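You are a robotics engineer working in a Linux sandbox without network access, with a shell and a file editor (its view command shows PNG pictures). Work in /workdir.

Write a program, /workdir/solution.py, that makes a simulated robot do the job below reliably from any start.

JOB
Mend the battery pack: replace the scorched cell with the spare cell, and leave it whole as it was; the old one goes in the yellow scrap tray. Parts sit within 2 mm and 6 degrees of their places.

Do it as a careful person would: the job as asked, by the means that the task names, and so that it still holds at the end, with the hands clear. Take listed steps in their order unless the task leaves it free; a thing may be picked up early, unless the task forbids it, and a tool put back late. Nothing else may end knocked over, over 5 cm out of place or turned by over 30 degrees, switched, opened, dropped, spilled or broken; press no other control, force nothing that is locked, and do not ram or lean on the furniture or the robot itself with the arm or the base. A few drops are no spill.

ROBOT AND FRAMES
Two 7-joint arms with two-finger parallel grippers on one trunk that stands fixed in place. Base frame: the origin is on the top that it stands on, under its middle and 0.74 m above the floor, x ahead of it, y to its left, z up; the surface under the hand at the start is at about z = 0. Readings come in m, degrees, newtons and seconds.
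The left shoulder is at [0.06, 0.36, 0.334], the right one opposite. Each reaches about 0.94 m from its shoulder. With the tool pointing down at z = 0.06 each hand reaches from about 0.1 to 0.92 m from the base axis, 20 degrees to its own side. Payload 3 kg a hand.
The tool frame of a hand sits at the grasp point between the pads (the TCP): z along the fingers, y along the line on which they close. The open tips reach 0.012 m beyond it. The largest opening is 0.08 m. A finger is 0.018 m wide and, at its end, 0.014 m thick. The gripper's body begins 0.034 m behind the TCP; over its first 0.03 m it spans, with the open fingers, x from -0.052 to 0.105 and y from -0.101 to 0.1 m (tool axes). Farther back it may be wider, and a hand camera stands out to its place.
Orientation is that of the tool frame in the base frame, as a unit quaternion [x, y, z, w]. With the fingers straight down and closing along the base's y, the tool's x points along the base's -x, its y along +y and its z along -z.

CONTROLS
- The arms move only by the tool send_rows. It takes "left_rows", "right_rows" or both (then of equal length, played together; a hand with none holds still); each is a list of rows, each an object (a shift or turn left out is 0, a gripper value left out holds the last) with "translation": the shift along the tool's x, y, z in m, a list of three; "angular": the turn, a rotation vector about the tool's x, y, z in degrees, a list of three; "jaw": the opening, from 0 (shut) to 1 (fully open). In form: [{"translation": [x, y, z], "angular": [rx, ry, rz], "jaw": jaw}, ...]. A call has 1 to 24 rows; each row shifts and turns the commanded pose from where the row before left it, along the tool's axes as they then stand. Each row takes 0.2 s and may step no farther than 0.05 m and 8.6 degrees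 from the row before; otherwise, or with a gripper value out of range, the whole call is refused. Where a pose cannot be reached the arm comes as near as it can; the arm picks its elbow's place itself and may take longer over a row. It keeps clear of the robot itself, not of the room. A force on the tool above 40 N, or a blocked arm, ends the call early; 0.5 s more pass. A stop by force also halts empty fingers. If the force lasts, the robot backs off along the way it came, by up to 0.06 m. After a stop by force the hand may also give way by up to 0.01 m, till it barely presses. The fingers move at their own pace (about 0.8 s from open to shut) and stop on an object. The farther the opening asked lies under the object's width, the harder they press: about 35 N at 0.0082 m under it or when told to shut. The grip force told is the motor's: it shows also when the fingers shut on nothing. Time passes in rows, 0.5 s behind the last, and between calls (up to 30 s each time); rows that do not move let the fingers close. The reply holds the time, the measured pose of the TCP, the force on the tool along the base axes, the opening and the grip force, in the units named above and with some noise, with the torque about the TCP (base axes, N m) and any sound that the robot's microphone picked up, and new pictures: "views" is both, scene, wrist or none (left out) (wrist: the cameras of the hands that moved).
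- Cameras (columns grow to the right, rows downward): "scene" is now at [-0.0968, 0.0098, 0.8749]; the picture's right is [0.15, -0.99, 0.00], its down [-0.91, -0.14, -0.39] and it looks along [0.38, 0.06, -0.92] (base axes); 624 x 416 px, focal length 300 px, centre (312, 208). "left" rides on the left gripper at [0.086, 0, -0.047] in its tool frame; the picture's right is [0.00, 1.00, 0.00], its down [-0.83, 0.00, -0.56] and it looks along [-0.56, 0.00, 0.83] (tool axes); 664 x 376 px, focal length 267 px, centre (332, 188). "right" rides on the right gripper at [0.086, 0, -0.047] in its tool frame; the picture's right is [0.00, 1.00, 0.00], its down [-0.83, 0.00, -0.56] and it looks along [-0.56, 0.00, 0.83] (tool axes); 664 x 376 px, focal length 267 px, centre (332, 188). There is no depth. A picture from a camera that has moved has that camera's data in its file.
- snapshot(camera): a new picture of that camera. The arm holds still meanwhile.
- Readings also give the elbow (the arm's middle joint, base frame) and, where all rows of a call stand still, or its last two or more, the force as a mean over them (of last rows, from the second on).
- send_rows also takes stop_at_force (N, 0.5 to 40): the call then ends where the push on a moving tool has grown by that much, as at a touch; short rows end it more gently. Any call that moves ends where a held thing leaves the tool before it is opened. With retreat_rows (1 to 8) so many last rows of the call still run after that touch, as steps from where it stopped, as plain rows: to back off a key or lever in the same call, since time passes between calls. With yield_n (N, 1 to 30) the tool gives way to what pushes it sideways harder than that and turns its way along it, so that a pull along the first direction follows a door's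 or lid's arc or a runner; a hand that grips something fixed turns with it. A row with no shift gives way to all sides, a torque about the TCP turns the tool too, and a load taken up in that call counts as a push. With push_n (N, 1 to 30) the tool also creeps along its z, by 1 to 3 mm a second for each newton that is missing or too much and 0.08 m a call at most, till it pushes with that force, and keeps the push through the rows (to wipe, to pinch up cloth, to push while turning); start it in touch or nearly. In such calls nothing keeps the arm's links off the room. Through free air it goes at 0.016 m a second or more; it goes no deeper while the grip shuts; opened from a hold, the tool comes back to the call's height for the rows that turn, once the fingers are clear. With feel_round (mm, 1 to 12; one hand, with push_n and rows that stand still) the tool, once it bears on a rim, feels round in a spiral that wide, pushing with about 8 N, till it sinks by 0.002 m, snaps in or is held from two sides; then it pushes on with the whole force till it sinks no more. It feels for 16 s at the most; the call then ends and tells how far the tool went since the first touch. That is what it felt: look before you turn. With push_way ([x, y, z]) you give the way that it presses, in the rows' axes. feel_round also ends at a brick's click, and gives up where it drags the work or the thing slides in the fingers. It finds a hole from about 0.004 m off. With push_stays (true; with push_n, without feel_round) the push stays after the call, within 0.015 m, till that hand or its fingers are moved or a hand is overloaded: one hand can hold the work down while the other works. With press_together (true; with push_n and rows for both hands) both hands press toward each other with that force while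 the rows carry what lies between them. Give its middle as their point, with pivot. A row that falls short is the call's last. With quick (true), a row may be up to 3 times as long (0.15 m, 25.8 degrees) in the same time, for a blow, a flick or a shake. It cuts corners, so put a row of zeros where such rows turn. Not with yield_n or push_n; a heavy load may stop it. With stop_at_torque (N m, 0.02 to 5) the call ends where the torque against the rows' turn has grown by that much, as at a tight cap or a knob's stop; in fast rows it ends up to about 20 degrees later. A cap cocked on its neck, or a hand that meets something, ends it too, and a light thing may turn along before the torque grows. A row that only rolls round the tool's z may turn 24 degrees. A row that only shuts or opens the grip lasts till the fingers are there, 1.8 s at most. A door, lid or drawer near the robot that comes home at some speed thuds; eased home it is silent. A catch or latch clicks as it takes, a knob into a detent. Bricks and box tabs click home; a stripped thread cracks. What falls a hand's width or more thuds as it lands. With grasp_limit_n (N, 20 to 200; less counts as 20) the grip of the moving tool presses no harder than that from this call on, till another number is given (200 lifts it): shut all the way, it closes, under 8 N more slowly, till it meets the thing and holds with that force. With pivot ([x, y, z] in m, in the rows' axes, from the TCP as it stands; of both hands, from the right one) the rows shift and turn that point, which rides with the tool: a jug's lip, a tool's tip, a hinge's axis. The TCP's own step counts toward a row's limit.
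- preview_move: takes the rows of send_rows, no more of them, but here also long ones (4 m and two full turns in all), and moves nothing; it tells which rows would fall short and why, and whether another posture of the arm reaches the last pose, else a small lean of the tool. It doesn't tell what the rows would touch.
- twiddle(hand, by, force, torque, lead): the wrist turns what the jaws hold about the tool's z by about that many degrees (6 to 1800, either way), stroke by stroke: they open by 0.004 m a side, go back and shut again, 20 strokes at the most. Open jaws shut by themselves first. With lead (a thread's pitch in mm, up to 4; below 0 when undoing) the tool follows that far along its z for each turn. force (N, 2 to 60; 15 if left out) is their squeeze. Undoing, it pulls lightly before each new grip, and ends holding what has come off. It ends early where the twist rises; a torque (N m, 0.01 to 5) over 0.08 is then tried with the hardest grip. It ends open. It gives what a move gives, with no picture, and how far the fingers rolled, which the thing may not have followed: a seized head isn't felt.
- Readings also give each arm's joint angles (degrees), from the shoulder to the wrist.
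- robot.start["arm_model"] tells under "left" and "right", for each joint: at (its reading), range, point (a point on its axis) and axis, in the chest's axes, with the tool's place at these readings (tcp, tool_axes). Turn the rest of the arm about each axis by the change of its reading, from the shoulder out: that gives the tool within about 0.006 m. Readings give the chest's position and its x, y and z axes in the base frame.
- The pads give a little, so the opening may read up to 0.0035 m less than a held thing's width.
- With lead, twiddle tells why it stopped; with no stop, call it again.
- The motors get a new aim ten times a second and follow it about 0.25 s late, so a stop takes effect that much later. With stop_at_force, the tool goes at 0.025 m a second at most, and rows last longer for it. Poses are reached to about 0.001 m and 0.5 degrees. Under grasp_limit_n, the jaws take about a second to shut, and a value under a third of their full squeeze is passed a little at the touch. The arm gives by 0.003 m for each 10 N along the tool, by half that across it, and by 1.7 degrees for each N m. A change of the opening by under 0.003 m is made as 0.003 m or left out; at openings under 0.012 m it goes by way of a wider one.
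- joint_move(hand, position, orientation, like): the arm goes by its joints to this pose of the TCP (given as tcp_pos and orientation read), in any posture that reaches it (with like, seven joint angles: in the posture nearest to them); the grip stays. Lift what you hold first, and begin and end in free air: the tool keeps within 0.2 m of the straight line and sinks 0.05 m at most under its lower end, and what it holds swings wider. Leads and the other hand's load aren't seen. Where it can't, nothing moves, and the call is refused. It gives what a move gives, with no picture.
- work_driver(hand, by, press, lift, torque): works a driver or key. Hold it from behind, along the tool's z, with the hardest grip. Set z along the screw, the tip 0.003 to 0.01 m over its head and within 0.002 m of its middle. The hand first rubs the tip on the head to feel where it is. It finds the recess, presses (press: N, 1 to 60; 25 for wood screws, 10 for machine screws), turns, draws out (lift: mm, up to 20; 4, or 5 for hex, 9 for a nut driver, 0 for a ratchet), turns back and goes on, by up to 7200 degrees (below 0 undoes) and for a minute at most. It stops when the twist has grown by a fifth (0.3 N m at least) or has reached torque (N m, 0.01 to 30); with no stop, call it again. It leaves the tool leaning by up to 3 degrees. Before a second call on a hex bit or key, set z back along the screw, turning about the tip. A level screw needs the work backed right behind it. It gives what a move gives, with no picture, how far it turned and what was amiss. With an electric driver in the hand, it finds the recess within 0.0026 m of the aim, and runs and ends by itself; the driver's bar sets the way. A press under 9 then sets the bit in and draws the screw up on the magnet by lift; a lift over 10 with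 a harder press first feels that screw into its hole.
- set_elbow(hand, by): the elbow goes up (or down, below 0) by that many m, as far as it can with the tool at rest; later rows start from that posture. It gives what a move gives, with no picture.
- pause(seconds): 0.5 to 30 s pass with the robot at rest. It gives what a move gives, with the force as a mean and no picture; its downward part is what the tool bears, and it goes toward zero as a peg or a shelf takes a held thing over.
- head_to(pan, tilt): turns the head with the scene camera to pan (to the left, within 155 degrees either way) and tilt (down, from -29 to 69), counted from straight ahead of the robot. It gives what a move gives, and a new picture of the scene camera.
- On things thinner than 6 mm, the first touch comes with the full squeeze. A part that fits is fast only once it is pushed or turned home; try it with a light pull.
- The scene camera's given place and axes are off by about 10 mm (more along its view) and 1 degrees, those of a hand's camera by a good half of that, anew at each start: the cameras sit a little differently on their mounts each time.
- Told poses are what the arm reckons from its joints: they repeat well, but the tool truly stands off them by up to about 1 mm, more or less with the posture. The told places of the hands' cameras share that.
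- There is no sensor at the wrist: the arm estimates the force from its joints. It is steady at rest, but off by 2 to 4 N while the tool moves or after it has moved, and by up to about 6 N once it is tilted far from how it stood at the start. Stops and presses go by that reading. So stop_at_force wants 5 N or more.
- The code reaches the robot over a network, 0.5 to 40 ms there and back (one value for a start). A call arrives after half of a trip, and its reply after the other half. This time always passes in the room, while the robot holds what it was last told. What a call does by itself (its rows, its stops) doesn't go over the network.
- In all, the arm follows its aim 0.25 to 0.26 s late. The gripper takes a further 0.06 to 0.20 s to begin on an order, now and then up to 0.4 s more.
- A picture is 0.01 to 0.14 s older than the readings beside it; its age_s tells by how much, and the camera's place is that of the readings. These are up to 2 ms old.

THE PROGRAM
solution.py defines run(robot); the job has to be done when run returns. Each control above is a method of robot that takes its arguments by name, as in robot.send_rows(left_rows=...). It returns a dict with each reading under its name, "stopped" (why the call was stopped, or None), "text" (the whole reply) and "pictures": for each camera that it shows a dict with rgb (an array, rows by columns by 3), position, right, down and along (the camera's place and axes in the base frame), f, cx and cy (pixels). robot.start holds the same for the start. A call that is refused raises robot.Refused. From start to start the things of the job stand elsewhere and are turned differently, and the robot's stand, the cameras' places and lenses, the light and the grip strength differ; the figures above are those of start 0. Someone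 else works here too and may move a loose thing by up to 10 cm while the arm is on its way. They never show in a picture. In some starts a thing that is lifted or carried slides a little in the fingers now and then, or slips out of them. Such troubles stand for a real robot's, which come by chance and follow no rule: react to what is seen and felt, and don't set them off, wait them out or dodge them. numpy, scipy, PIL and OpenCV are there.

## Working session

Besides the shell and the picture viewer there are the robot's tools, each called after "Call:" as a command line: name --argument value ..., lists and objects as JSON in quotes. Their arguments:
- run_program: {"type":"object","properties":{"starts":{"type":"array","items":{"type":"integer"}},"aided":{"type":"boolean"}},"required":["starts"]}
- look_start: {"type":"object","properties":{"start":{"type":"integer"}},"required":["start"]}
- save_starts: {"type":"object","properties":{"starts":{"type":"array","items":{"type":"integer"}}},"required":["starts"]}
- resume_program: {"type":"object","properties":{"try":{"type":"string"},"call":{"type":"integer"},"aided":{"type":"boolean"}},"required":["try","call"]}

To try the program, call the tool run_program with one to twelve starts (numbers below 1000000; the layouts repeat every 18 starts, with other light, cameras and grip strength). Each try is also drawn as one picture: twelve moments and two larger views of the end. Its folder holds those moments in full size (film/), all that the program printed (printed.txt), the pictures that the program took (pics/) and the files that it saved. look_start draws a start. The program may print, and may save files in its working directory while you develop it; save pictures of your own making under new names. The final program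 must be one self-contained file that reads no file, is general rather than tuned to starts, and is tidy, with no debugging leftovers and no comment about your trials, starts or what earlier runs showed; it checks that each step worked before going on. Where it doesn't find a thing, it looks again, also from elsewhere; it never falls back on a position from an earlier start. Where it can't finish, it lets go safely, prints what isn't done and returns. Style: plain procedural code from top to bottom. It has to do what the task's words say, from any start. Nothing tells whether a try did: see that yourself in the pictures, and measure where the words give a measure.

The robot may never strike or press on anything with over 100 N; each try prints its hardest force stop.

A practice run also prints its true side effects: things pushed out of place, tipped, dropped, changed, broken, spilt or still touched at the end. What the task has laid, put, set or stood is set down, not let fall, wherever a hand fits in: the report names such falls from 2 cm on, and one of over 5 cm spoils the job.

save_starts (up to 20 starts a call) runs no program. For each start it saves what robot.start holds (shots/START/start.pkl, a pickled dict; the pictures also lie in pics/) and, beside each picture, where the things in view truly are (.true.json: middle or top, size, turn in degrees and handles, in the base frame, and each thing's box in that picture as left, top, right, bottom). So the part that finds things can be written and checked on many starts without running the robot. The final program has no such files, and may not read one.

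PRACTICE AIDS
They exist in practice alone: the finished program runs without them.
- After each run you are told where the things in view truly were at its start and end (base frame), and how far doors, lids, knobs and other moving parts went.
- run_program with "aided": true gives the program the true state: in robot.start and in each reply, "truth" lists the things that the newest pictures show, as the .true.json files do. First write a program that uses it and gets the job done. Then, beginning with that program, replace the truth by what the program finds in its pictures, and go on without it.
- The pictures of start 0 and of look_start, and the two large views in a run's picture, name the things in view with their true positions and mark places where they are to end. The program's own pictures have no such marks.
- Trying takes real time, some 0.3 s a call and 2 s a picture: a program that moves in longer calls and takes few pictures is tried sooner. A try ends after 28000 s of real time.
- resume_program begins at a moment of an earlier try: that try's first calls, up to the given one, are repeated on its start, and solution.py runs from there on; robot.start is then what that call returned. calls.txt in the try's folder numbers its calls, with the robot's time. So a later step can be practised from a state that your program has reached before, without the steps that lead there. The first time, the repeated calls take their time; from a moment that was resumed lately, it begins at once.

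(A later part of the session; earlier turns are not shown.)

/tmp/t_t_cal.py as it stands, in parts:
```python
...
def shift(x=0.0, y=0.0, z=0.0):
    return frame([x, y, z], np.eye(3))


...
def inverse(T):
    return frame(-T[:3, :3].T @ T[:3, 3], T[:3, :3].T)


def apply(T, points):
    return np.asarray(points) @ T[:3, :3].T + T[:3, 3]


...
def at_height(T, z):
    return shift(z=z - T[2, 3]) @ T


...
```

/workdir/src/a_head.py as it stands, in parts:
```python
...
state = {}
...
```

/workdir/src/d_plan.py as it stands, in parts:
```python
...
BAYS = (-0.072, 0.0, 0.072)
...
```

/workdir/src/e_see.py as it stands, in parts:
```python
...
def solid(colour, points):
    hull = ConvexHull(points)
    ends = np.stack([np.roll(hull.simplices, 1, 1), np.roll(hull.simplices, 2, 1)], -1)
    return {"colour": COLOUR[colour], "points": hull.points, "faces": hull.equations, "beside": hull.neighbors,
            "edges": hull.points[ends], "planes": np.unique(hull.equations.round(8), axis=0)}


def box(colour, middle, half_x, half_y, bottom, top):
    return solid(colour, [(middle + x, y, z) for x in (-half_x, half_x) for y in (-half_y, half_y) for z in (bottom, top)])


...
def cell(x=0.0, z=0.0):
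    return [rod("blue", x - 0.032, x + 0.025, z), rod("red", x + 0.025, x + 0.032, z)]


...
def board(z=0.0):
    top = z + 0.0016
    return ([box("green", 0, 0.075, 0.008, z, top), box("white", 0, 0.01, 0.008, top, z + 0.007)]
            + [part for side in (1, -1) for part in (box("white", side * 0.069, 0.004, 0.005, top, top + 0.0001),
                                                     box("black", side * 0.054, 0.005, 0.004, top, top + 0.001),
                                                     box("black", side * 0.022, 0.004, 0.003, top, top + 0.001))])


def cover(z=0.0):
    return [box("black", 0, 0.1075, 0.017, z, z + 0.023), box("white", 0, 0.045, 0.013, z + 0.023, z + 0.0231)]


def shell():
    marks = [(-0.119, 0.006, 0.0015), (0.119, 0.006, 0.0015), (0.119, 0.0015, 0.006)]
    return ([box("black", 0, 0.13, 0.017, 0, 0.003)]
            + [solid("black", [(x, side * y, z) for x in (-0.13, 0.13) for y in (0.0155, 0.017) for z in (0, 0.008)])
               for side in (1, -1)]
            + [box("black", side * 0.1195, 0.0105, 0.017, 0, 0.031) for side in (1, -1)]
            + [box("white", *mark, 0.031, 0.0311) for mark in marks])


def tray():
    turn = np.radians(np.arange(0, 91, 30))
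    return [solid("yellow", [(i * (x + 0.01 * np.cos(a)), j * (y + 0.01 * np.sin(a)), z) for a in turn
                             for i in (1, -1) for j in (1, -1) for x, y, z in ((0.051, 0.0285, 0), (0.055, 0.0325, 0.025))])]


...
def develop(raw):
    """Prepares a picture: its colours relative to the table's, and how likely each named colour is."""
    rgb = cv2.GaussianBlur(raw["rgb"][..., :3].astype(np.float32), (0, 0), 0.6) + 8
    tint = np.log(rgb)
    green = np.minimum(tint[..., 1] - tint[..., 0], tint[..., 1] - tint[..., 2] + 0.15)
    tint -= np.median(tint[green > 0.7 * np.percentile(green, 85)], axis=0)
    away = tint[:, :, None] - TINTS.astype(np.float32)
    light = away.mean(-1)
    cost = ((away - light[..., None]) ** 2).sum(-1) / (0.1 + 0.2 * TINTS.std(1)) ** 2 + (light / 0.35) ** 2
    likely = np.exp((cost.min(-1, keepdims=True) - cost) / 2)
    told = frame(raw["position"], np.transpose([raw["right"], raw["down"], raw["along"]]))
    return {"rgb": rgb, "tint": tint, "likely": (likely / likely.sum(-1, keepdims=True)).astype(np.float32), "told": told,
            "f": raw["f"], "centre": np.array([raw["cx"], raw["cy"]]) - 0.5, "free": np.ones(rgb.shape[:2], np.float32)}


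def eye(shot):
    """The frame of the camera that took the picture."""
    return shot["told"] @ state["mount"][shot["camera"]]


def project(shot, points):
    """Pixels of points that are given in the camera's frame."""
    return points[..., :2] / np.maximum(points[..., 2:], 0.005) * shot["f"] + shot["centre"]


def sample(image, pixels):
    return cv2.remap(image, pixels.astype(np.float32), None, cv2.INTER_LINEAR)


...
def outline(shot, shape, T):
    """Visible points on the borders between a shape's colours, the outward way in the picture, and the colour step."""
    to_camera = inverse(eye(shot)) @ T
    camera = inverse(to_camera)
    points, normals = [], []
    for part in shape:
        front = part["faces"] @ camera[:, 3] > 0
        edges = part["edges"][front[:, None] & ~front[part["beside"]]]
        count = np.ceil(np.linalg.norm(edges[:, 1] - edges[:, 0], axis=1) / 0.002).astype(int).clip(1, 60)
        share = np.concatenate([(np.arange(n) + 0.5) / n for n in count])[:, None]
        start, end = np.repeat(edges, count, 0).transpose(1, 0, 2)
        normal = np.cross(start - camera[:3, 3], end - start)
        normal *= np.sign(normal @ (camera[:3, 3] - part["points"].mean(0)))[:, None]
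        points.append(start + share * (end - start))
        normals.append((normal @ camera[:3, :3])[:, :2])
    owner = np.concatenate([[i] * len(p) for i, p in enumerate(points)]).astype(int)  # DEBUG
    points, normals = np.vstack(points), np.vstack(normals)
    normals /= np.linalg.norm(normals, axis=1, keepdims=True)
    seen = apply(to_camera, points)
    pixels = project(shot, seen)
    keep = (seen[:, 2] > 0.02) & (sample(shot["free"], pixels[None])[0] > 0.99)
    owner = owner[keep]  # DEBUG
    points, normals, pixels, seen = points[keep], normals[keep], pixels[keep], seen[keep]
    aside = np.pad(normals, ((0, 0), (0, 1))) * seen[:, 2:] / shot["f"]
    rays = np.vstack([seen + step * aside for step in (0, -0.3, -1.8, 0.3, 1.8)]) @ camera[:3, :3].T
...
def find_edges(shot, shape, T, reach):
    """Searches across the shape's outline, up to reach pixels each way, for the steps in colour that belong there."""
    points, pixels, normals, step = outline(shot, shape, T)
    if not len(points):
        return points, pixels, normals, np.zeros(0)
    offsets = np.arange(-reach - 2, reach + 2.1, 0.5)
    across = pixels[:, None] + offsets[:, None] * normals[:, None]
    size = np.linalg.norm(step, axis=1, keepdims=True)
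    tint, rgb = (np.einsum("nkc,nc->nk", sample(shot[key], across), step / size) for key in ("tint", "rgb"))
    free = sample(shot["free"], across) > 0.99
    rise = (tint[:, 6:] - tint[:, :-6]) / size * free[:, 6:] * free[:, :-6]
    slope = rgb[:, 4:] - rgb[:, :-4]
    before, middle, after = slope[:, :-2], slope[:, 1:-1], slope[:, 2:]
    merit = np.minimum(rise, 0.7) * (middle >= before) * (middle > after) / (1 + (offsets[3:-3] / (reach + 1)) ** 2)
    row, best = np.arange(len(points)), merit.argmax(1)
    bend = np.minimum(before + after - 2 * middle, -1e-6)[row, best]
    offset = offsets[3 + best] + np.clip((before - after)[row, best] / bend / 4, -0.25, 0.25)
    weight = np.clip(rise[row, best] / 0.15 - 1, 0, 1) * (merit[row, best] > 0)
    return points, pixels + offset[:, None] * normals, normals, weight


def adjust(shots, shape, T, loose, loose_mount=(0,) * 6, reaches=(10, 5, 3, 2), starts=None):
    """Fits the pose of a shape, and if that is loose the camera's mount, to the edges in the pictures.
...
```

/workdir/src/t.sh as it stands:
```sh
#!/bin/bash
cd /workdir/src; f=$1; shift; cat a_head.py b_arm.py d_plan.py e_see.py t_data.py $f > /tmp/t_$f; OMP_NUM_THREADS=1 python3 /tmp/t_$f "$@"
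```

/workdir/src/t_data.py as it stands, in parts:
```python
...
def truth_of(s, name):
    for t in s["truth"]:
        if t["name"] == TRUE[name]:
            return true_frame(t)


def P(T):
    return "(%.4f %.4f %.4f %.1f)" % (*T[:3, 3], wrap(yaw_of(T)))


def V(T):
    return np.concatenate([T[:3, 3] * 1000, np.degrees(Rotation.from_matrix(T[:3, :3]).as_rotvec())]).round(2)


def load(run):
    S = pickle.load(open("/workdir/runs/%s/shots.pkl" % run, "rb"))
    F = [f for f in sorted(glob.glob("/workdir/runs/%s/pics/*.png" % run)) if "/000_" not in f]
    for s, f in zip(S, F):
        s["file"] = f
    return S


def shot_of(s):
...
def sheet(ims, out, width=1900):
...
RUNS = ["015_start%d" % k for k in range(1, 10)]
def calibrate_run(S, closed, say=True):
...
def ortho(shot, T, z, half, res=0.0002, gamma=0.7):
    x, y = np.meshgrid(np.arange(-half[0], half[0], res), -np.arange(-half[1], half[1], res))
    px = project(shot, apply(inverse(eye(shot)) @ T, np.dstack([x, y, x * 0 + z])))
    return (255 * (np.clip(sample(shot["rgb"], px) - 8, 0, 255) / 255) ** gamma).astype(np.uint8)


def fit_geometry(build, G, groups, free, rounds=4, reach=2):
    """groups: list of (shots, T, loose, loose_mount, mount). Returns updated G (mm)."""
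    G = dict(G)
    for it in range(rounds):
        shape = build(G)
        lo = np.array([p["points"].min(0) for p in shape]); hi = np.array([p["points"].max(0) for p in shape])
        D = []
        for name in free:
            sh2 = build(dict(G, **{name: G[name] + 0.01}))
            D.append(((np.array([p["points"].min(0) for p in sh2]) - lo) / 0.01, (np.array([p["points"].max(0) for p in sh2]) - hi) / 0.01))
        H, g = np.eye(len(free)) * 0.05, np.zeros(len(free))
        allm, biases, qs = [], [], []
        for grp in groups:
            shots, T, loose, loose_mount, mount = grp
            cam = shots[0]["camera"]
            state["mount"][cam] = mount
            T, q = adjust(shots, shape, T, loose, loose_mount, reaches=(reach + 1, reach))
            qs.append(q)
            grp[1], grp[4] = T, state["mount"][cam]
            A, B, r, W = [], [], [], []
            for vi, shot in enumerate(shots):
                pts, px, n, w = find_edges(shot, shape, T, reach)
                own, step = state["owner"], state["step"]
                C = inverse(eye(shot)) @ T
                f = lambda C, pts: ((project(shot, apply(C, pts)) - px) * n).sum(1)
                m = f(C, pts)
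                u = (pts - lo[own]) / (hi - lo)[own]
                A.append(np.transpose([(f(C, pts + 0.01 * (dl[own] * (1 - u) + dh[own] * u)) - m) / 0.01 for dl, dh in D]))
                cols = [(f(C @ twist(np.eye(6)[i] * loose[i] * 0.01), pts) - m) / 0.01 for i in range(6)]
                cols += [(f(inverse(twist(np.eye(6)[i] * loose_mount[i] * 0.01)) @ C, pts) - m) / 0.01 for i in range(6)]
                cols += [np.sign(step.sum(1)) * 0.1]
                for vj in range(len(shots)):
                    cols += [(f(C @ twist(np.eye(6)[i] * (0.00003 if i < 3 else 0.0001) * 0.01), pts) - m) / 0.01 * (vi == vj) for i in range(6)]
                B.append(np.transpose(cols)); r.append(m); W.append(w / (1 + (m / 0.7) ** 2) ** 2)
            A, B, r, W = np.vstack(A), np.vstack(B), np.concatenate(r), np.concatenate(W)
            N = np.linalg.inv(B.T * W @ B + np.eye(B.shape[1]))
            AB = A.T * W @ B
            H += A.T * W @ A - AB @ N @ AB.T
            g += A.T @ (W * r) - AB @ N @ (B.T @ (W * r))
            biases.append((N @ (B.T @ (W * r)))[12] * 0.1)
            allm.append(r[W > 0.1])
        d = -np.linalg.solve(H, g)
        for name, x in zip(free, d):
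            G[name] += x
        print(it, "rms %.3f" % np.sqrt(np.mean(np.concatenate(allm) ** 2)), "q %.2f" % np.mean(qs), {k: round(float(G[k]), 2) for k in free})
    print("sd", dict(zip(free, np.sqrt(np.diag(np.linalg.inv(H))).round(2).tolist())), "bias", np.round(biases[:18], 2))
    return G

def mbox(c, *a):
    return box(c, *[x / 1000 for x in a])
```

```bash
cd /workdir/src; cat > t_res.py <<'E'
G = dict(L=130, W=17, H=31, e=110, cw=17, ch=31.3, lx=50.3, ly=12.2, lc=0, m=120, mx=6, my=1.5, cl=107.5, mz=0.1, lz=0.1)
def build(G):
    g = type("g", (), G)
    return ([mbox("black", 0, g.L, g.W, 0, 8)] + [mbox("black", s * (g.L + g.e) / 2, (g.L - g.e) / 2, g.W, 0, g.H) for s in (1, -1)]
        + [mbox("white", *m, g.H, g.H + g.mz) for m in ((-g.m, g.mx, g.my), (g.m, g.mx, g.my), (g.m, g.my, g.mx))]
        + [mbox("black", 0, g.cl, g.cw, 8, g.ch), mbox("white", g.lc, g.lx, g.ly, g.ch, g.ch + g.lz)])
shape = build(G)
ims = []
for r in RUNS[:2]:
    out = calibrate_run(load(r), shape)
    shots, F = out["left"]
    for sh in shots:
        T, q = adjust([sh], shape, F, (0.01, 0.01, 0.01, 0.02, 0.02, 0.02), reaches=(3, 2))
        found, miss, w = state["last"]
        print(V(inverse(F) @ T), "rms %.2f" % np.sqrt(np.mean(miss[w > 0.5] ** 2)))
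        if r == RUNS[0] and len(ims) < 4:
            im = Image.fromarray(np.clip(sh["rgb"] - 8, 0, 255).astype(np.uint8)).resize((664 * 2, 376 * 2))
            d = ImageDraw.Draw(im)
            pts, px, n, w = found[0]
            for p, nn, m in zip(px, n, miss):
                a = (p + 0.5) * 2; b = a - nn * m * 20
                d.line([*a, *b], fill=(255, 0, 0))
            lo, hi = px.min(0) * 2 - 25, px.max(0) * 2 + 25
            ims.append(im.crop((*lo, *hi)))
sheet(ims, "/workdir/v/a1.png", 1400)
E
./t.sh t_res.py
```

```text
left 5 [0.86 0.93 0.94 0.91 0.92] q 0.91 rms 0.51 [ 1.58  2.54 -6.67  0.55 -0.16  0.83] [-0.75  0.8  -0.44]
right 5 [0.83 0.87 0.9  0.81 0.86] q 0.83 rms 0.59 [ 5.29  0.69 -1.83 -0.19 -0.32 -0.06] [-0.47  0.93 -0.42]
[-0.27 -0.1   0.37 -0.22  0.17  0.01] rms 0.73
[ 0.04  0.   -0.14 -0.05  0.   -0.01] rms 0.40
[ 0.01  0.01  0.12  0.   -0.03 -0.01] rms 0.46
[-0.02  0.12 -0.06  0.38  0.02  0.  ] rms 0.42
[ 0.31  0.23 -0.41  0.03 -0.1  -0.03] rms 0.41
left 5 [0.86 0.9  0.87 0.9  0.86] q 0.88 rms 0.51 [-2.71 -1.89 -0.77 -0.23  0.13  0.29] [ 0.3  -0.45  0.1 ]
right 5 [0.89 0.85 0.93 0.8  0.87] q 0.80 rms 0.66 [-3.75 -0.64  0.32 -0.4   0.16 -0.1 ] [0.67 0.51 0.31]
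[-0.11  0.26 -0.24  0.31 -0.15  0.01] rms 0.50
[ 0.01  0.08  0.07  0.1  -0.06 -0.05] rms 0.47
[ 0.05  0.1   0.14 -0.    0.03 -0.03] rms 0.50
[ 0.13 -0.25 -0.75 -0.16  0.1  -0.04] rms 0.45
[ 0.27 -0.27 -0.34 -0.13 -0.12  0.01] rms 0.53
```

View /workdir/v/a1.png

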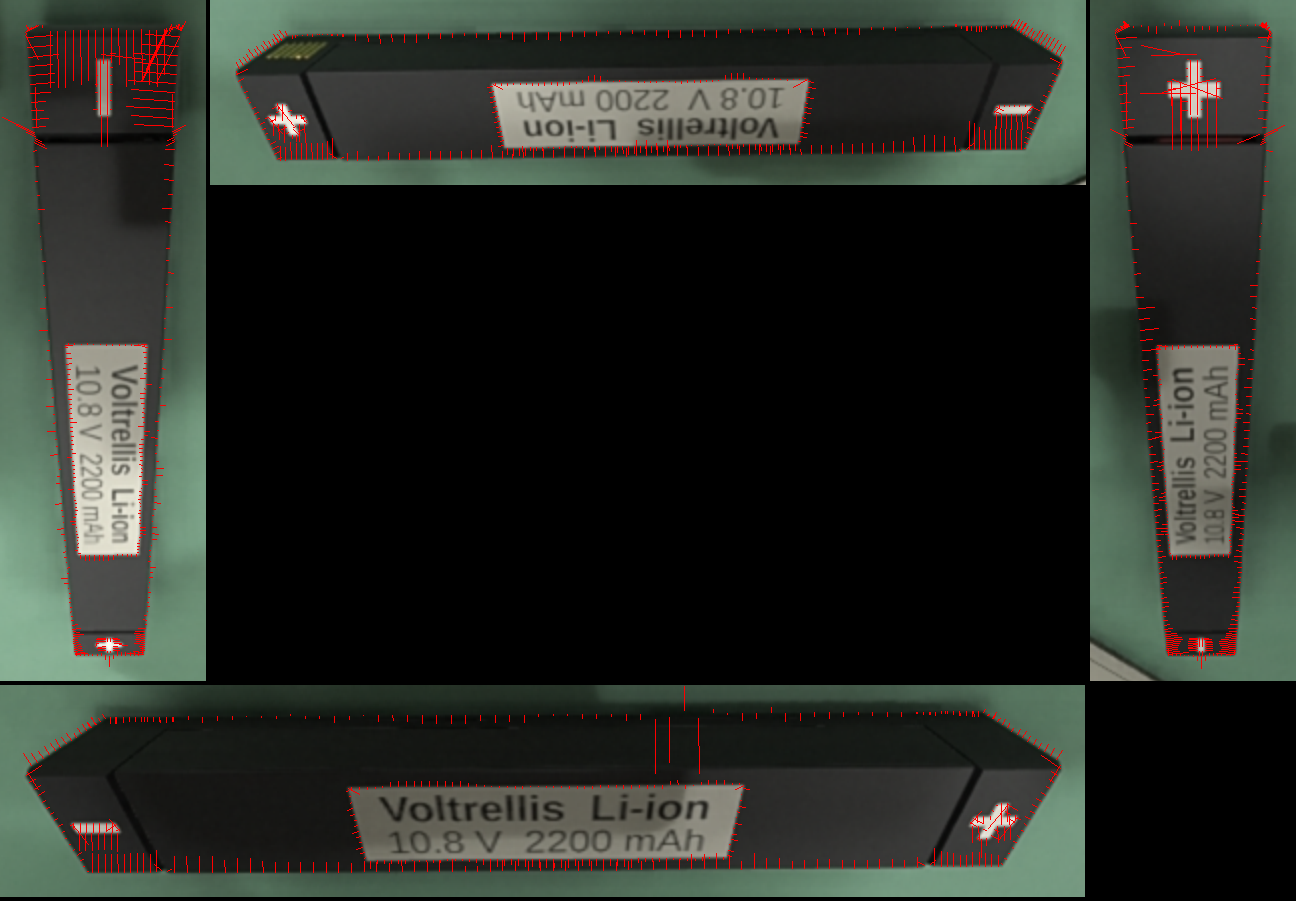

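```bash
cd /workdir/src; cat > t_x.py <<'E'
ims = []
for r in RUNS:
    S = load(r)
    for s in S:
        if s["tag"] in ("carry spare", "carry board", "carry cover") and truth_of(s, "pack") is not None:
            sh = shot_of(s)
            C = inverse(eye(sh)) @ truth_of(s, "pack")
            for e in (1, -1):
                p = apply(C, [e * 0.12, 0, 0.02])
                u = project(sh, p)
                if p[2] < 0.095 and 90 < u[0] < 574 and 50 < u[1] < 300 and abs(u[0] - 332) > 80:
                    rgb = (255 * (np.asarray(Image.open(s["file"]).convert("RGB")) / 255) ** 0.5).astype(np.uint8)
                    sharp = np.abs(np.diff(rgb[..., 1].astype(float), 2, axis=1)).max(1).mean()
                    ims.append((sharp, Image.fromarray(rgb).crop((u[0] - 130, u[1] - 85, u[0] + 130, u[1] + 85)).rotate(180).resize((650, 425), Image.BICUBIC)))
ims.sort(key=lambda a: -a[0])
sheet([i[1] for i in ims[:6]], "/workdir/v/a1.png", 2000)
E
./t.sh t_x.py
```

```text
(no output)
```

View /workdir/v/a1.png

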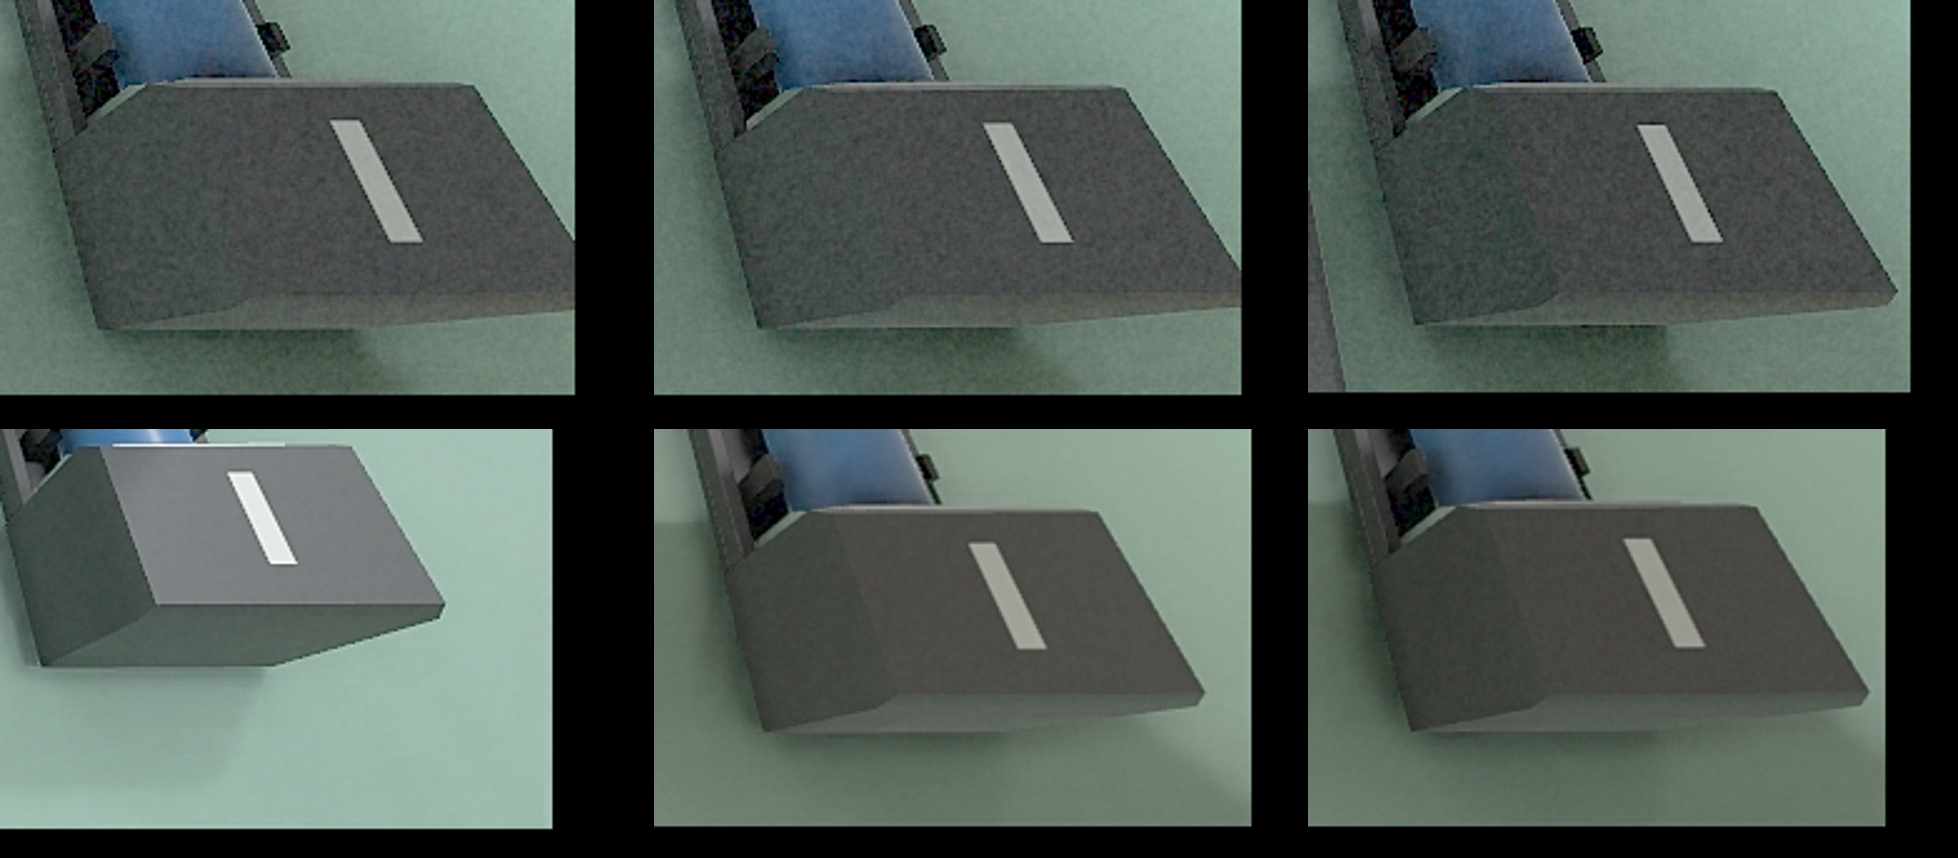

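```bash
cd /workdir/src; python3 - <<'E'
s=open('e_see.py').read()
s=s.replace("""    points, normals = [], []
    for part in shape:
        front""","""    points, normals = [], []
    owner, base = [], 0  # DEBUG
    for part in shape:
        front""")
s=s.replace("""        points.append(start + share * (end - start))
""","""        points.append(start + share * (end - start))
        owner.append(np.column_stack([base + np.argmin(((e[:, None] - part["points"]) ** 2).sum(-1), 1) for e in (start, end)] + [share]) if state.get("owners") else share)  # DEBUG
        base += len(part["points"])  # DEBUG
""")
s=s.replace("""np.concatenate([[i] * len(p) for i, p in enumerate(points)]).astype(int)""","np.vstack(owner)")
open('e_see.py','w').write(s)
s=open('t_data.py').read()
s=s.replace("""        lo = np.array([p["points"].min(0) for p in shape]); hi = np.array([p["points"].max(0) for p in shape])
""","""        verts = np.vstack([p["points"] for p in shape])
""")
s=s.replace("""D.append(((np.array([p["points"].min(0) for p in sh2]) - lo) / 0.01, (np.array([p["points"].max(0) for p in sh2]) - hi) / 0.01))""","""D.append((np.vstack([p["points"] for p in sh2]) - verts) / 0.01)""")
s=s.replace("""                pts, px, n, w = find_edges(shot, shape, T, reach)
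                own,""","""                state["owners"] = True
                pts, px, n, w = find_edges(shot, shape, T, reach)
                state["owners"] = False
                own,""")
s=s.replace("""u = (pts - lo[own]) / (hi - lo)[own]""","""u, i0, i1 = own[:, 2:], own[:, 0].astype(int), own[:, 1].astype(int)""")
s=s.replace("""(dl[own] * (1 - u) + dh[own] * u)) - m) / 0.01 for dl, dh in D]""","""(dv[i0] * (1 - u) + dv[i1] * u)) - m) / 0.01 for dv in D]""")
s=s.replace("cols += [np.sign(step.sum(1)) * 0.1]","cols += [np.sign(step.sum(1)) * BIAS]").replace("[12] * 0.1)","[12] * BIAS)")
s+='''

BIAS = 0.0


def msolid(c, pts):
    return solid(c, np.array(pts) / 1000)
'''
open('t_data.py','w').write(s)
E
cat > t_cal.py <<'E'
G = dict(L=130, W=17, H=30.7, e=110, cw=17, ch=31.2, lx=50.2, ly=12.1, lc=0, m=119.6, mx=6, my=1.5, cl=107.5, mz=0.2, lz=0.1, c=1.0, d=2.0, tw=17)
def build(G):
    g = type("g", (), G)
    return ([mbox("black", 0, g.L, g.W, 0, 8)] + [msolid("black", [(s * x, j * y, z) for j in (1, -1) for x, y, z in ((g.e, g.W, 0), (g.L, g.W, 0), (g.L, g.W, g.H - g.d), (g.L - g.c, g.W, g.H), (g.e, g.W, g.H))]) for s in (1, -1)]
        + [mbox("white", *m, g.H, g.H + g.mz) for m in ((-g.m, g.mx, g.my), (g.m, g.mx, g.my), (g.m, g.my, g.mx))]
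        + [mbox("black", 0, g.cl, g.cw, 8, g.ch), mbox("white", g.lc, g.lx, g.ly, g.ch, g.ch + g.lz)])
groups = []
for r in RUNS:
    out = calibrate_run(load(r), build(G), False)
    for hand, (shots, F) in out.items():
        groups.append([shots, F, (0.02, 0.02, 0, 0, 0, 0.05), (0.006,) * 3 + (0.012,) * 3, state["mount"][hand]])
G = fit_geometry(build, G, groups, ["W", "H", "cw", "ch", "lx", "ly", "lc", "m", "mx", "my", "L", "c", "d", "mz"])
BIAS = 1.0
G = fit_geometry(build, G, groups, ["W", "H", "cw", "ch", "lx", "ly", "lc", "m", "mx", "my", "L", "c", "d", "mz"], 1)
E
time ./t.sh t_cal.py
```

```text
0 rms 0.420 q 0.82 {'W': 16.8, 'H': 30.91, 'cw': 16.8, 'ch': 31.31, 'lx': 50.15, 'ly': 12.19, 'lc': -0.0, 'm': 119.16, 'mx': 5.79, 'my': 1.5, 'L': 129.89, 'c': 0.97, 'd': 2.51, 'mz': 0.64}
1 rms 0.362 q 0.89 {'W': 16.69, 'H': 31.02, 'cw': 16.7, 'ch': 31.37, 'lx': 50.12, 'ly': 12.21, 'lc': 0.0, 'm': 118.94, 'mx': 5.7, 'my': 1.5, 'L': 129.83, 'c': 0.97, 'd': 2.75, 'mz': 0.77}
2 rms 0.346 q 0.91 {'W': 16.63, 'H': 31.06, 'cw': 16.66, 'ch': 31.42, 'lx': 50.1, 'ly': 12.21, 'lc': -0.0, 'm': 118.84, 'mx': 5.66, 'my': 1.49, 'L': 129.79, 'c': 0.95, 'd': 2.86, 'mz': 0.85}
3 rms 0.339 q 0.92 {'W': 16.6, 'H': 31.08, 'cw': 16.63, 'ch': 31.45, 'lx': 50.08, 'ly': 12.2, 'lc': -0.0, 'm': 118.77, 'mx': 5.64, 'my': 1.49, 'L': 129.77, 'c': 0.94, 'd': 2.93, 'mz': 0.91}
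sd {'W': 0.02, 'H': 0.06, 'cw': 0.01, 'ch': 0.05, 'lx': 0.02, 'ly': 0.01, 'lc': 0.02, 'm': 0.04, 'mx': 0.02, 'my': 0.02, 'L': 0.04, 'c': 0.04, 'd': 0.14, 'mz': 0.05} bias [0. 0. 0. 0. 0. 0. 0. 0. 0. 0. 0. 0. 0. 0. 0. 0. 0.]
0 rms 0.337 q 0.92 {'W': 16.75, 'H': 31.42, 'cw': 16.85, 'ch': 31.66, 'lx': 49.9, 'ly': 11.99, 'lc': -0.02, 'm': 118.79, 'mx': 5.5, 'my': 1.34, 'L': 129.9, 'c': 0.93, 'd': 2.93, 'mz': 0.7}
sd {'W': 0.02, 'H': 0.07, 'cw': 0.03, 'ch': 0.05, 'lx': 0.03, 'ly': 0.02, 'lc': 0.02, 'm': 0.04, 'mx': 0.03, 'my': 0.02, 'L': 0.04, 'c': 0.04, 'd': 0.17, 'mz': 0.06} bias [-0.05  0.1   0.08  0.07  0.07  0.06 -0.09  0.13  0.04 -0.11  0.07 -0.01  0.09 -0.05 -0.07 -0.09  0.11]
real	0m28.067s
user	0m26.886s
sys	0m1.160s
```

```bash
cd /workdir/src; python3 - <<'E'
s=open('e_see.py').read()
a=s.index("def cover("); b=s.index("def tray(")
s=s[:a]+'''def cover(z=0.0):
    return [box("black", 0, 0.1075, 0.0166, z, z + 0.0234), box("white", 0, 0.0501, 0.0122, z + 0.0234, z + 0.0235)]


def shell():
    block = ((0.11, 0), (0.1298, 0), (0.1298, 0.028), (0.1288, 0.0311), (0.11, 0.0311))
    marks = ((-0.1188, 0.0056, 0.0015), (0.1188, 0.0056, 0.0015), (0.1188, 0.0015, 0.0056))
    return ([box("black", 0, 0.11, 0.0166, 0, 0.003)] + [box("white", *mark, 0.0311, 0.0319) for mark in marks]
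            + [solid("black", [(x, side * y, z) for x in (-0.11, 0.11) for y in (0.015, 0.0166) for z in (0, 0.008)])
               for side in (1, -1)]
            + [solid("black", [(side * x, y, z) for x, z in block for y in (-0.0166, 0.0166)]) for side in (1, -1)])


'''+s[b:]
open('e_see.py','w').write(s)
s=open('t_res.py').read()
s="shape = shell() + cover(0.008)\n"+s[s.index("ims = []"):]
open('t_res.py','w').write(s)
E
./t.sh t_res.py
```

```text
left 5 [0.88 0.98 0.97 0.97 0.99] q 0.96 rms 0.35 [ 1.23  2.55 -5.7   0.54 -0.06  0.8 ] [-0.79  0.84 -0.38]
right 5 [0.86 0.98 0.98 0.95 0.98] q 0.94 rms 0.41 [ 5.04  0.69 -0.94 -0.19 -0.25 -0.05] [-0.49  0.96 -0.39]
[-0.02 -0.05 -0.02 -0.01  0.07  0.02] rms 0.48
[ 0.06 -0.17  0.2  -0.15  0.05  0.02] rms 0.24
[-0.13 -0.02  0.01  0.01 -0.03 -0.01] rms 0.30
[-0.05  0.16 -0.09  0.49 -0.06  0.01] rms 0.25
[ 0.15 -0.16  0.37 -0.21  0.06  0.04] rms 0.22
left 5 [0.97 0.98 0.99 0.98 0.96] q 0.97 rms 0.33 [-2.75 -1.9   0.25 -0.24  0.14  0.32] [ 0.3  -0.36  0.06]
right 5 [0.9  0.96 0.96 0.91 0.97] q 0.91 rms 0.45 [-3.93 -0.4   1.16 -0.35  0.24 -0.14] [0.75 0.51 0.38]
[-0.06  0.01  0.    0.11 -0.13 -0.  ] rms 0.31
[-0.19  0.06  0.07  0.07 -0.05 -0.01] rms 0.30
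[ 0.01  0.06  0.02  0.06  0.02 -0.03] rms 0.30
[ 0.21  0.04  0.02  0.12 -0.02  0.01] rms 0.28
[ 0.05  0.01 -0.02  0.12 -0.06 -0.01] rms 0.30
```

View /workdir/v/a1.png

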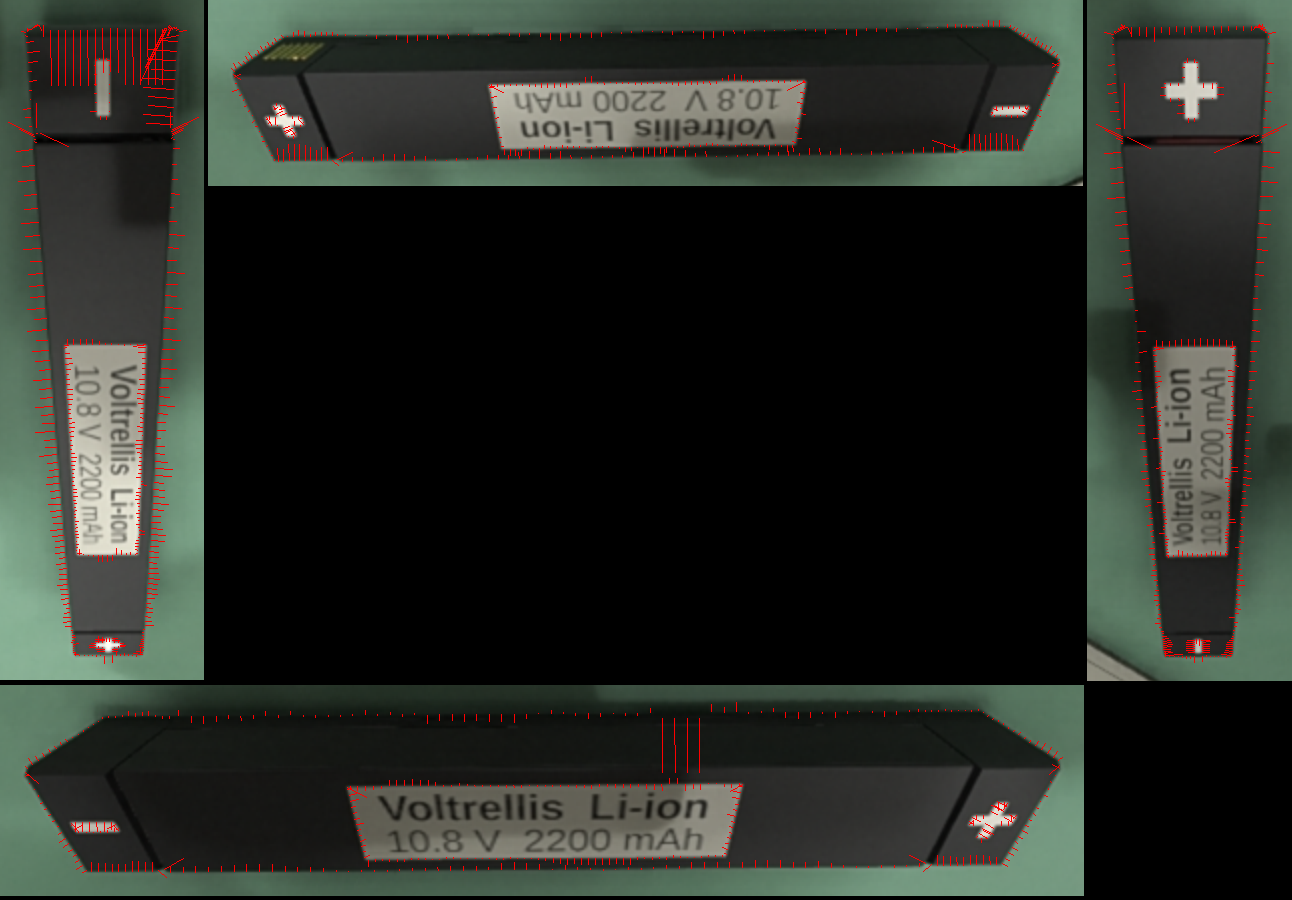

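```bash
cd /workdir/src; cat > t_cal.py <<'E'
G = dict(L=130, W=17, H=30.5, e=110, cw=17, ch=31.2, lx=50.0, ly=12.0, lc=0, m=119, mx=5.5, my=1.4, cl=107.5, mz=0.7, lz=0.1, c=1.0, d=2.8, tw=17)
def build(G):
    g = type("g", (), G)
    return ([mbox("black", 0, g.L, g.W, 0, 8)] + [msolid("black", [(s * x, j * y, z) for j in (1, -1) for x, y, z in ((g.e, g.W, 0), (g.L, g.W, 0), (g.L, g.W, g.H - g.d), (g.L - g.c, g.tw, g.H), (g.e, g.tw, g.H))]) for s in (1, -1)]
        + [mbox("white", *m, g.H, g.H + g.mz) for m in ((-g.m, g.mx, g.my), (g.m, g.mx, g.my), (g.m, g.my, g.mx))]
        + [mbox("black", 0, g.cl, g.cw, 8, g.ch), mbox("white", g.lc, g.lx, g.ly, g.ch, g.ch + g.lz)])
groups = []
power = float(sys.argv[1])
for r in RUNS:
    out = calibrate_run(load(r), build(G), False)
    for hand, (shots, F) in out.items():
        for s in shots:
            s["rgb"] = s["rgb"] ** power
        groups.append([shots, F, (0.02, 0.02, 0, 0, 0, 0.05), (0.006,) * 3 + (0.012,) * 3, state["mount"][hand]])
BIAS = 1.0
G = fit_geometry(build, G, groups, ["W", "cw", "H", "lx", "ly", "m", "mx", "my", "c", "d", "mz", "lz"], 3)
E
(./t.sh t_cal.py 1 > /tmp/o1 &) ; sleep 1; ./t.sh t_cal.py 2.2; sleep 2; cat /tmp/o1
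```

```text
0 rms 0.369 q 0.88 {'W': 17.14, 'cw': 17.09, 'H': 30.88, 'lx': 49.79, 'ly': 11.79, 'm': 119.01, 'mx': 5.37, 'my': 1.23, 'c': 0.67, 'd': 2.34, 'mz': 0.68, 'lz': 0.26}
1 rms 0.411 q 0.88 {'W': 17.2, 'cw': 17.14, 'H': 31.21, 'lx': 49.71, 'ly': 11.74, 'm': 118.99, 'mx': 5.29, 'my': 1.15, 'c': 0.7, 'd': 2.71, 'mz': 0.49, 'lz': 0.32}
2 rms 0.435 q 0.86 {'W': 17.22, 'cw': 17.16, 'H': 31.36, 'lx': 49.66, 'ly': 11.72, 'm': 118.98, 'mx': 5.27, 'my': 1.12, 'c': 0.72, 'd': 3.14, 'mz': 0.41, 'lz': 0.37}
sd {'W': 0.02, 'cw': 0.02, 'H': 0.04, 'lx': 0.03, 'ly': 0.02, 'm': 0.03, 'mx': 0.03, 'my': 0.02, 'c': 0.04, 'd': 0.27, 'mz': 0.06, 'lz': 0.05} bias [0.27 0.32 0.32 0.26 0.28 0.33 0.24 0.32 0.28 0.26 0.33 0.27 0.26 0.26 0.25 0.24 0.34]
0 rms 0.452 q 0.79 {'W': 17.13, 'cw': 17.13, 'H': 31.09, 'lx': 49.82, 'ly': 11.85, 'm': 118.99, 'mx': 5.39, 'my': 1.26, 'c': 0.83, 'd': 2.39, 'mz': 0.52, 'lz': 0.29}
1 rms 0.504 q 0.74 {'W': 17.18, 'cw': 17.19, 'H': 31.42, 'lx': 49.74, 'ly': 11.8, 'm': 118.96, 'mx': 5.37, 'my': 1.22, 'c': 0.86, 'd': 2.41, 'mz': 0.32, 'lz': 0.38}
2 rms 0.522 q 0.71 {'W': 17.2, 'cw': 17.21, 'H': 31.56, 'lx': 49.68, 'ly': 11.76, 'm': 118.94, 'mx': 5.36, 'my': 1.2, 'c': 0.88, 'd': 2.38, 'mz': 0.25, 'lz': 0.47}
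sd {'W': 0.03, 'cw': 0.02, 'H': 0.05, 'lx': 0.04, 'ly': 0.03, 'm': 0.04, 'mx': 0.04, 'my': 0.03, 'c': 0.05, 'd': 0.13, 'mz': 0.08, 'lz': 0.05} bias [0.4  0.54 0.52 0.41 0.44 0.48 0.32 0.53 0.44 0.33 0.53 0.4  0.45 0.35 0.33 0.32 0.56]
```

```bash
cd /workdir/src; sed -i 's/^BIAS = 1.0/BIAS = 0.0/; s/"mz", "lz"\], 3)/"mz"], 4)/' t_cal.py; (./t.sh t_cal.py 3 > /tmp/o1 &) ; sleep 1; ./t.sh t_cal.py 2.2; sleep 3; echo p3; cat /tmp/o1
```

```text
0 rms 0.369 q 0.88 {'W': 16.99, 'cw': 16.88, 'H': 30.54, 'lx': 50.02, 'ly': 12.03, 'm': 119.05, 'mx': 5.47, 'my': 1.35, 'c': 0.62, 'd': 2.34, 'mz': 1.04}
1 rms 0.327 q 0.91 {'W': 16.99, 'cw': 16.83, 'H': 30.63, 'lx': 50.03, 'ly': 12.03, 'm': 119.07, 'mx': 5.45, 'my': 1.33, 'c': 0.57, 'd': 2.85, 'mz': 1.07}
2 rms 0.320 q 0.91 {'W': 17.0, 'cw': 16.81, 'H': 30.7, 'lx': 50.04, 'ly': 12.03, 'm': 119.07, 'mx': 5.45, 'my': 1.32, 'c': 0.58, 'd': 3.4, 'mz': 1.03}
3 rms 0.320 q 0.91 {'W': 17.0, 'cw': 16.8, 'H': 30.78, 'lx': 50.04, 'ly': 12.04, 'm': 119.07, 'mx': 5.45, 'my': 1.32, 'c': 0.62, 'd': 3.62, 'mz': 0.97}
sd {'W': 0.01, 'cw': 0.01, 'H': 0.03, 'lx': 0.02, 'ly': 0.01, 'm': 0.03, 'mx': 0.02, 'my': 0.02, 'c': 0.03, 'd': 0.53, 'mz': 0.05} bias [0. 0. 0. 0. 0. 0. 0. 0. 0. 0. 0. 0. 0. 0. 0. 0. 0.]
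p3
0 rms 0.344 q 0.88 {'W': 17.05, 'cw': 16.93, 'H': 30.48, 'lx': 49.95, 'ly': 11.93, 'm': 119.04, 'mx': 5.44, 'my': 1.31, 'c': 0.51, 'd': 2.25, 'mz': 1.07}
1 rms 0.311 q 0.91 {'W': 17.07, 'cw': 16.9, 'H': 30.56, 'lx': 49.94, 'ly': 11.92, 'm': 119.06, 'mx': 5.41, 'my': 1.28, 'c': 0.47, 'd': 3.11, 'mz': 1.09}
2 rms 0.307 q 0.92 {'W': 17.08, 'cw': 16.89, 'H': 30.64, 'lx': 49.94, 'ly': 11.92, 'm': 119.07, 'mx': 5.39, 'my': 1.26, 'c': 0.48, 'd': 3.56, 'mz': 1.05}
3 rms 0.307 q 0.92 {'W': 17.08, 'cw': 16.88, 'H': 30.72, 'lx': 49.94, 'ly': 11.92, 'm': 119.07, 'mx': 5.38, 'my': 1.24, 'c': 0.51, 'd': 3.76, 'mz': 0.99}
sd {'W': 0.01, 'cw': 0.01, 'H': 0.03, 'lx': 0.02, 'ly': 0.01, 'm': 0.03, 'mx': 0.02, 'my': 0.02, 'c': 0.03, 'd': 0.57, 'mz': 0.05} bias [0. 0. 0. 0. 0. 0. 0. 0. 0. 0. 0. 0. 0. 0. 0. 0. 0.]
```

```bash
cd /workdir/src; python3 - <<'E'
s=open('e_see.py').read()
a=s.index("def cover("); b=s.index("def tray(")
s=s[:a]+'''def cover(z=0.0):
    return [box("black", 0, 0.1075, 0.0168, z, z + 0.0232), box("white", 0, 0.05, 0.012, z + 0.0232, z + 0.0233)]


def shell():
    block = ((0.11, 0), (0.13, 0), (0.13, 0.0275), (0.1294, 0.0306), (0.11, 0.0306))
    marks = ((-0.119, 0.0055, 0.0013), (0.119, 0.0055, 0.0013), (0.119, 0.0013, 0.0055))
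    return ([box("black", 0, 0.11, 0.017, 0, 0.003)] + [box("white", *mark, 0.0306, 0.0316) for mark in marks]
            + [solid("black", [(x, side * y, z) for x in (-0.11, 0.11) for y in (0.015, 0.017) for z in (0, 0.008)])
               for side in (1, -1)]
            + [solid("black", [(side * x, y, z) for x, z in block for y in (-0.017, 0.017)]) for side in (1, -1)])


'''+s[b:]
s=s.replace('''return {"rgb": rgb, "tint"''','''return {"rgb": rgb,  # DEBUG
            "light": (rgb / 255) ** 2.2, "tint"''')
s=s.replace('''tint, rgb = (np.einsum("nkc,nc->nk", sample(shot[key], across), step / size) for key in ("tint", "rgb"))''','''tint, light = (np.einsum("nkc,nc->nk", sample(shot[key], across), step / size) for key in ("tint", "light"))''')
s=s.replace("slope = rgb[:, 4:] - rgb[:, :-4]","slope = light[:, 4:] - light[:, :-4]").replace("-1e-6)[row","-1e-9)[row")
open('e_see.py','w').write(s)
E
cat >> t_data.py <<'E'


def mounts(run):
    try:
        all_ = pickle.load(open("/tmp/mounts.pkl", "rb"))
    except Exception:
        all_ = {}
    if run not in all_:
        calibrate_run(load(run), shell() + cover(0.008), False)
        all_[run] = dict(state["mount"])
        pickle.dump(all_, open("/tmp/mounts.pkl", "wb"))
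    state["mount"] = dict(all_[run])


def ruled(rgb, half, res, step=0.005):
    im = Image.fromarray(rgb)
    d = ImageDraw.Draw(im)
    for i in range(-int(half[0] / step), int(half[0] / step) + 1):
        u = (i * step + half[0]) / res
        d.line([u, 0, u, 22 if i % 2 == 0 else 10], fill=(255, 0, 0))
    for i in range(-int(half[1] / step), int(half[1] / step) + 1):
        v = (i * step + half[1]) / res
        d.line([0, v, 15, v], fill=(255, 0, 0))
    return im


LEVEL = (0.004, 0.004, 0, 0, 0, 0.03)
E
cat > t_x.py <<'E'
ims = []
for r in RUNS[:4]:
    mounts(r)
    S = load(r)
    for s in S:
        if s["tag"] == "above board" and "board" not in s["inside"] and len(ims) < 2:
            sh = shot_of(s)
            T, q = adjust([sh], board()[:2], at_height(truth_of(s, "board"), 0), LEVEL)
            print(r, q, P(T), P(truth_of(s, "board")))
            ims.append(ruled(ortho(sh, T, 0.0016, (0.08, 0.012), 0.0001), (0.08, 0.012), 0.0001))
    for s in S:
        if s["tag"] in ("check spare",) and r == RUNS[0]:
            sh = shot_of(s)
            T, q = adjust([sh], shell() + sum((cell(b, 0.003) for b in BAYS), []), truth_of(s, "pack"), LEVEL)
            print(r, q, P(T), P(truth_of(s, "pack")))
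            ims.append(ruled(ortho(sh, T @ shift(0.04), 0.021, (0.095, 0.02), 0.0001), (0.095, 0.02), 0.0001))
sheet(ims, "/workdir/v/a1.png")
E
rm -f /tmp/mounts.pkl; ./t.sh t_x.py
```

```text
015_start1 0.41875 (0.2109 0.0204 0.0000 -131.1) (0.2100 0.0200 0.0005 -131.0)
015_start1 0.7567049808429118 (0.2667 -0.0206 0.0005 -131.2) (0.2660 -0.0210 0.0005 -131.0)
```

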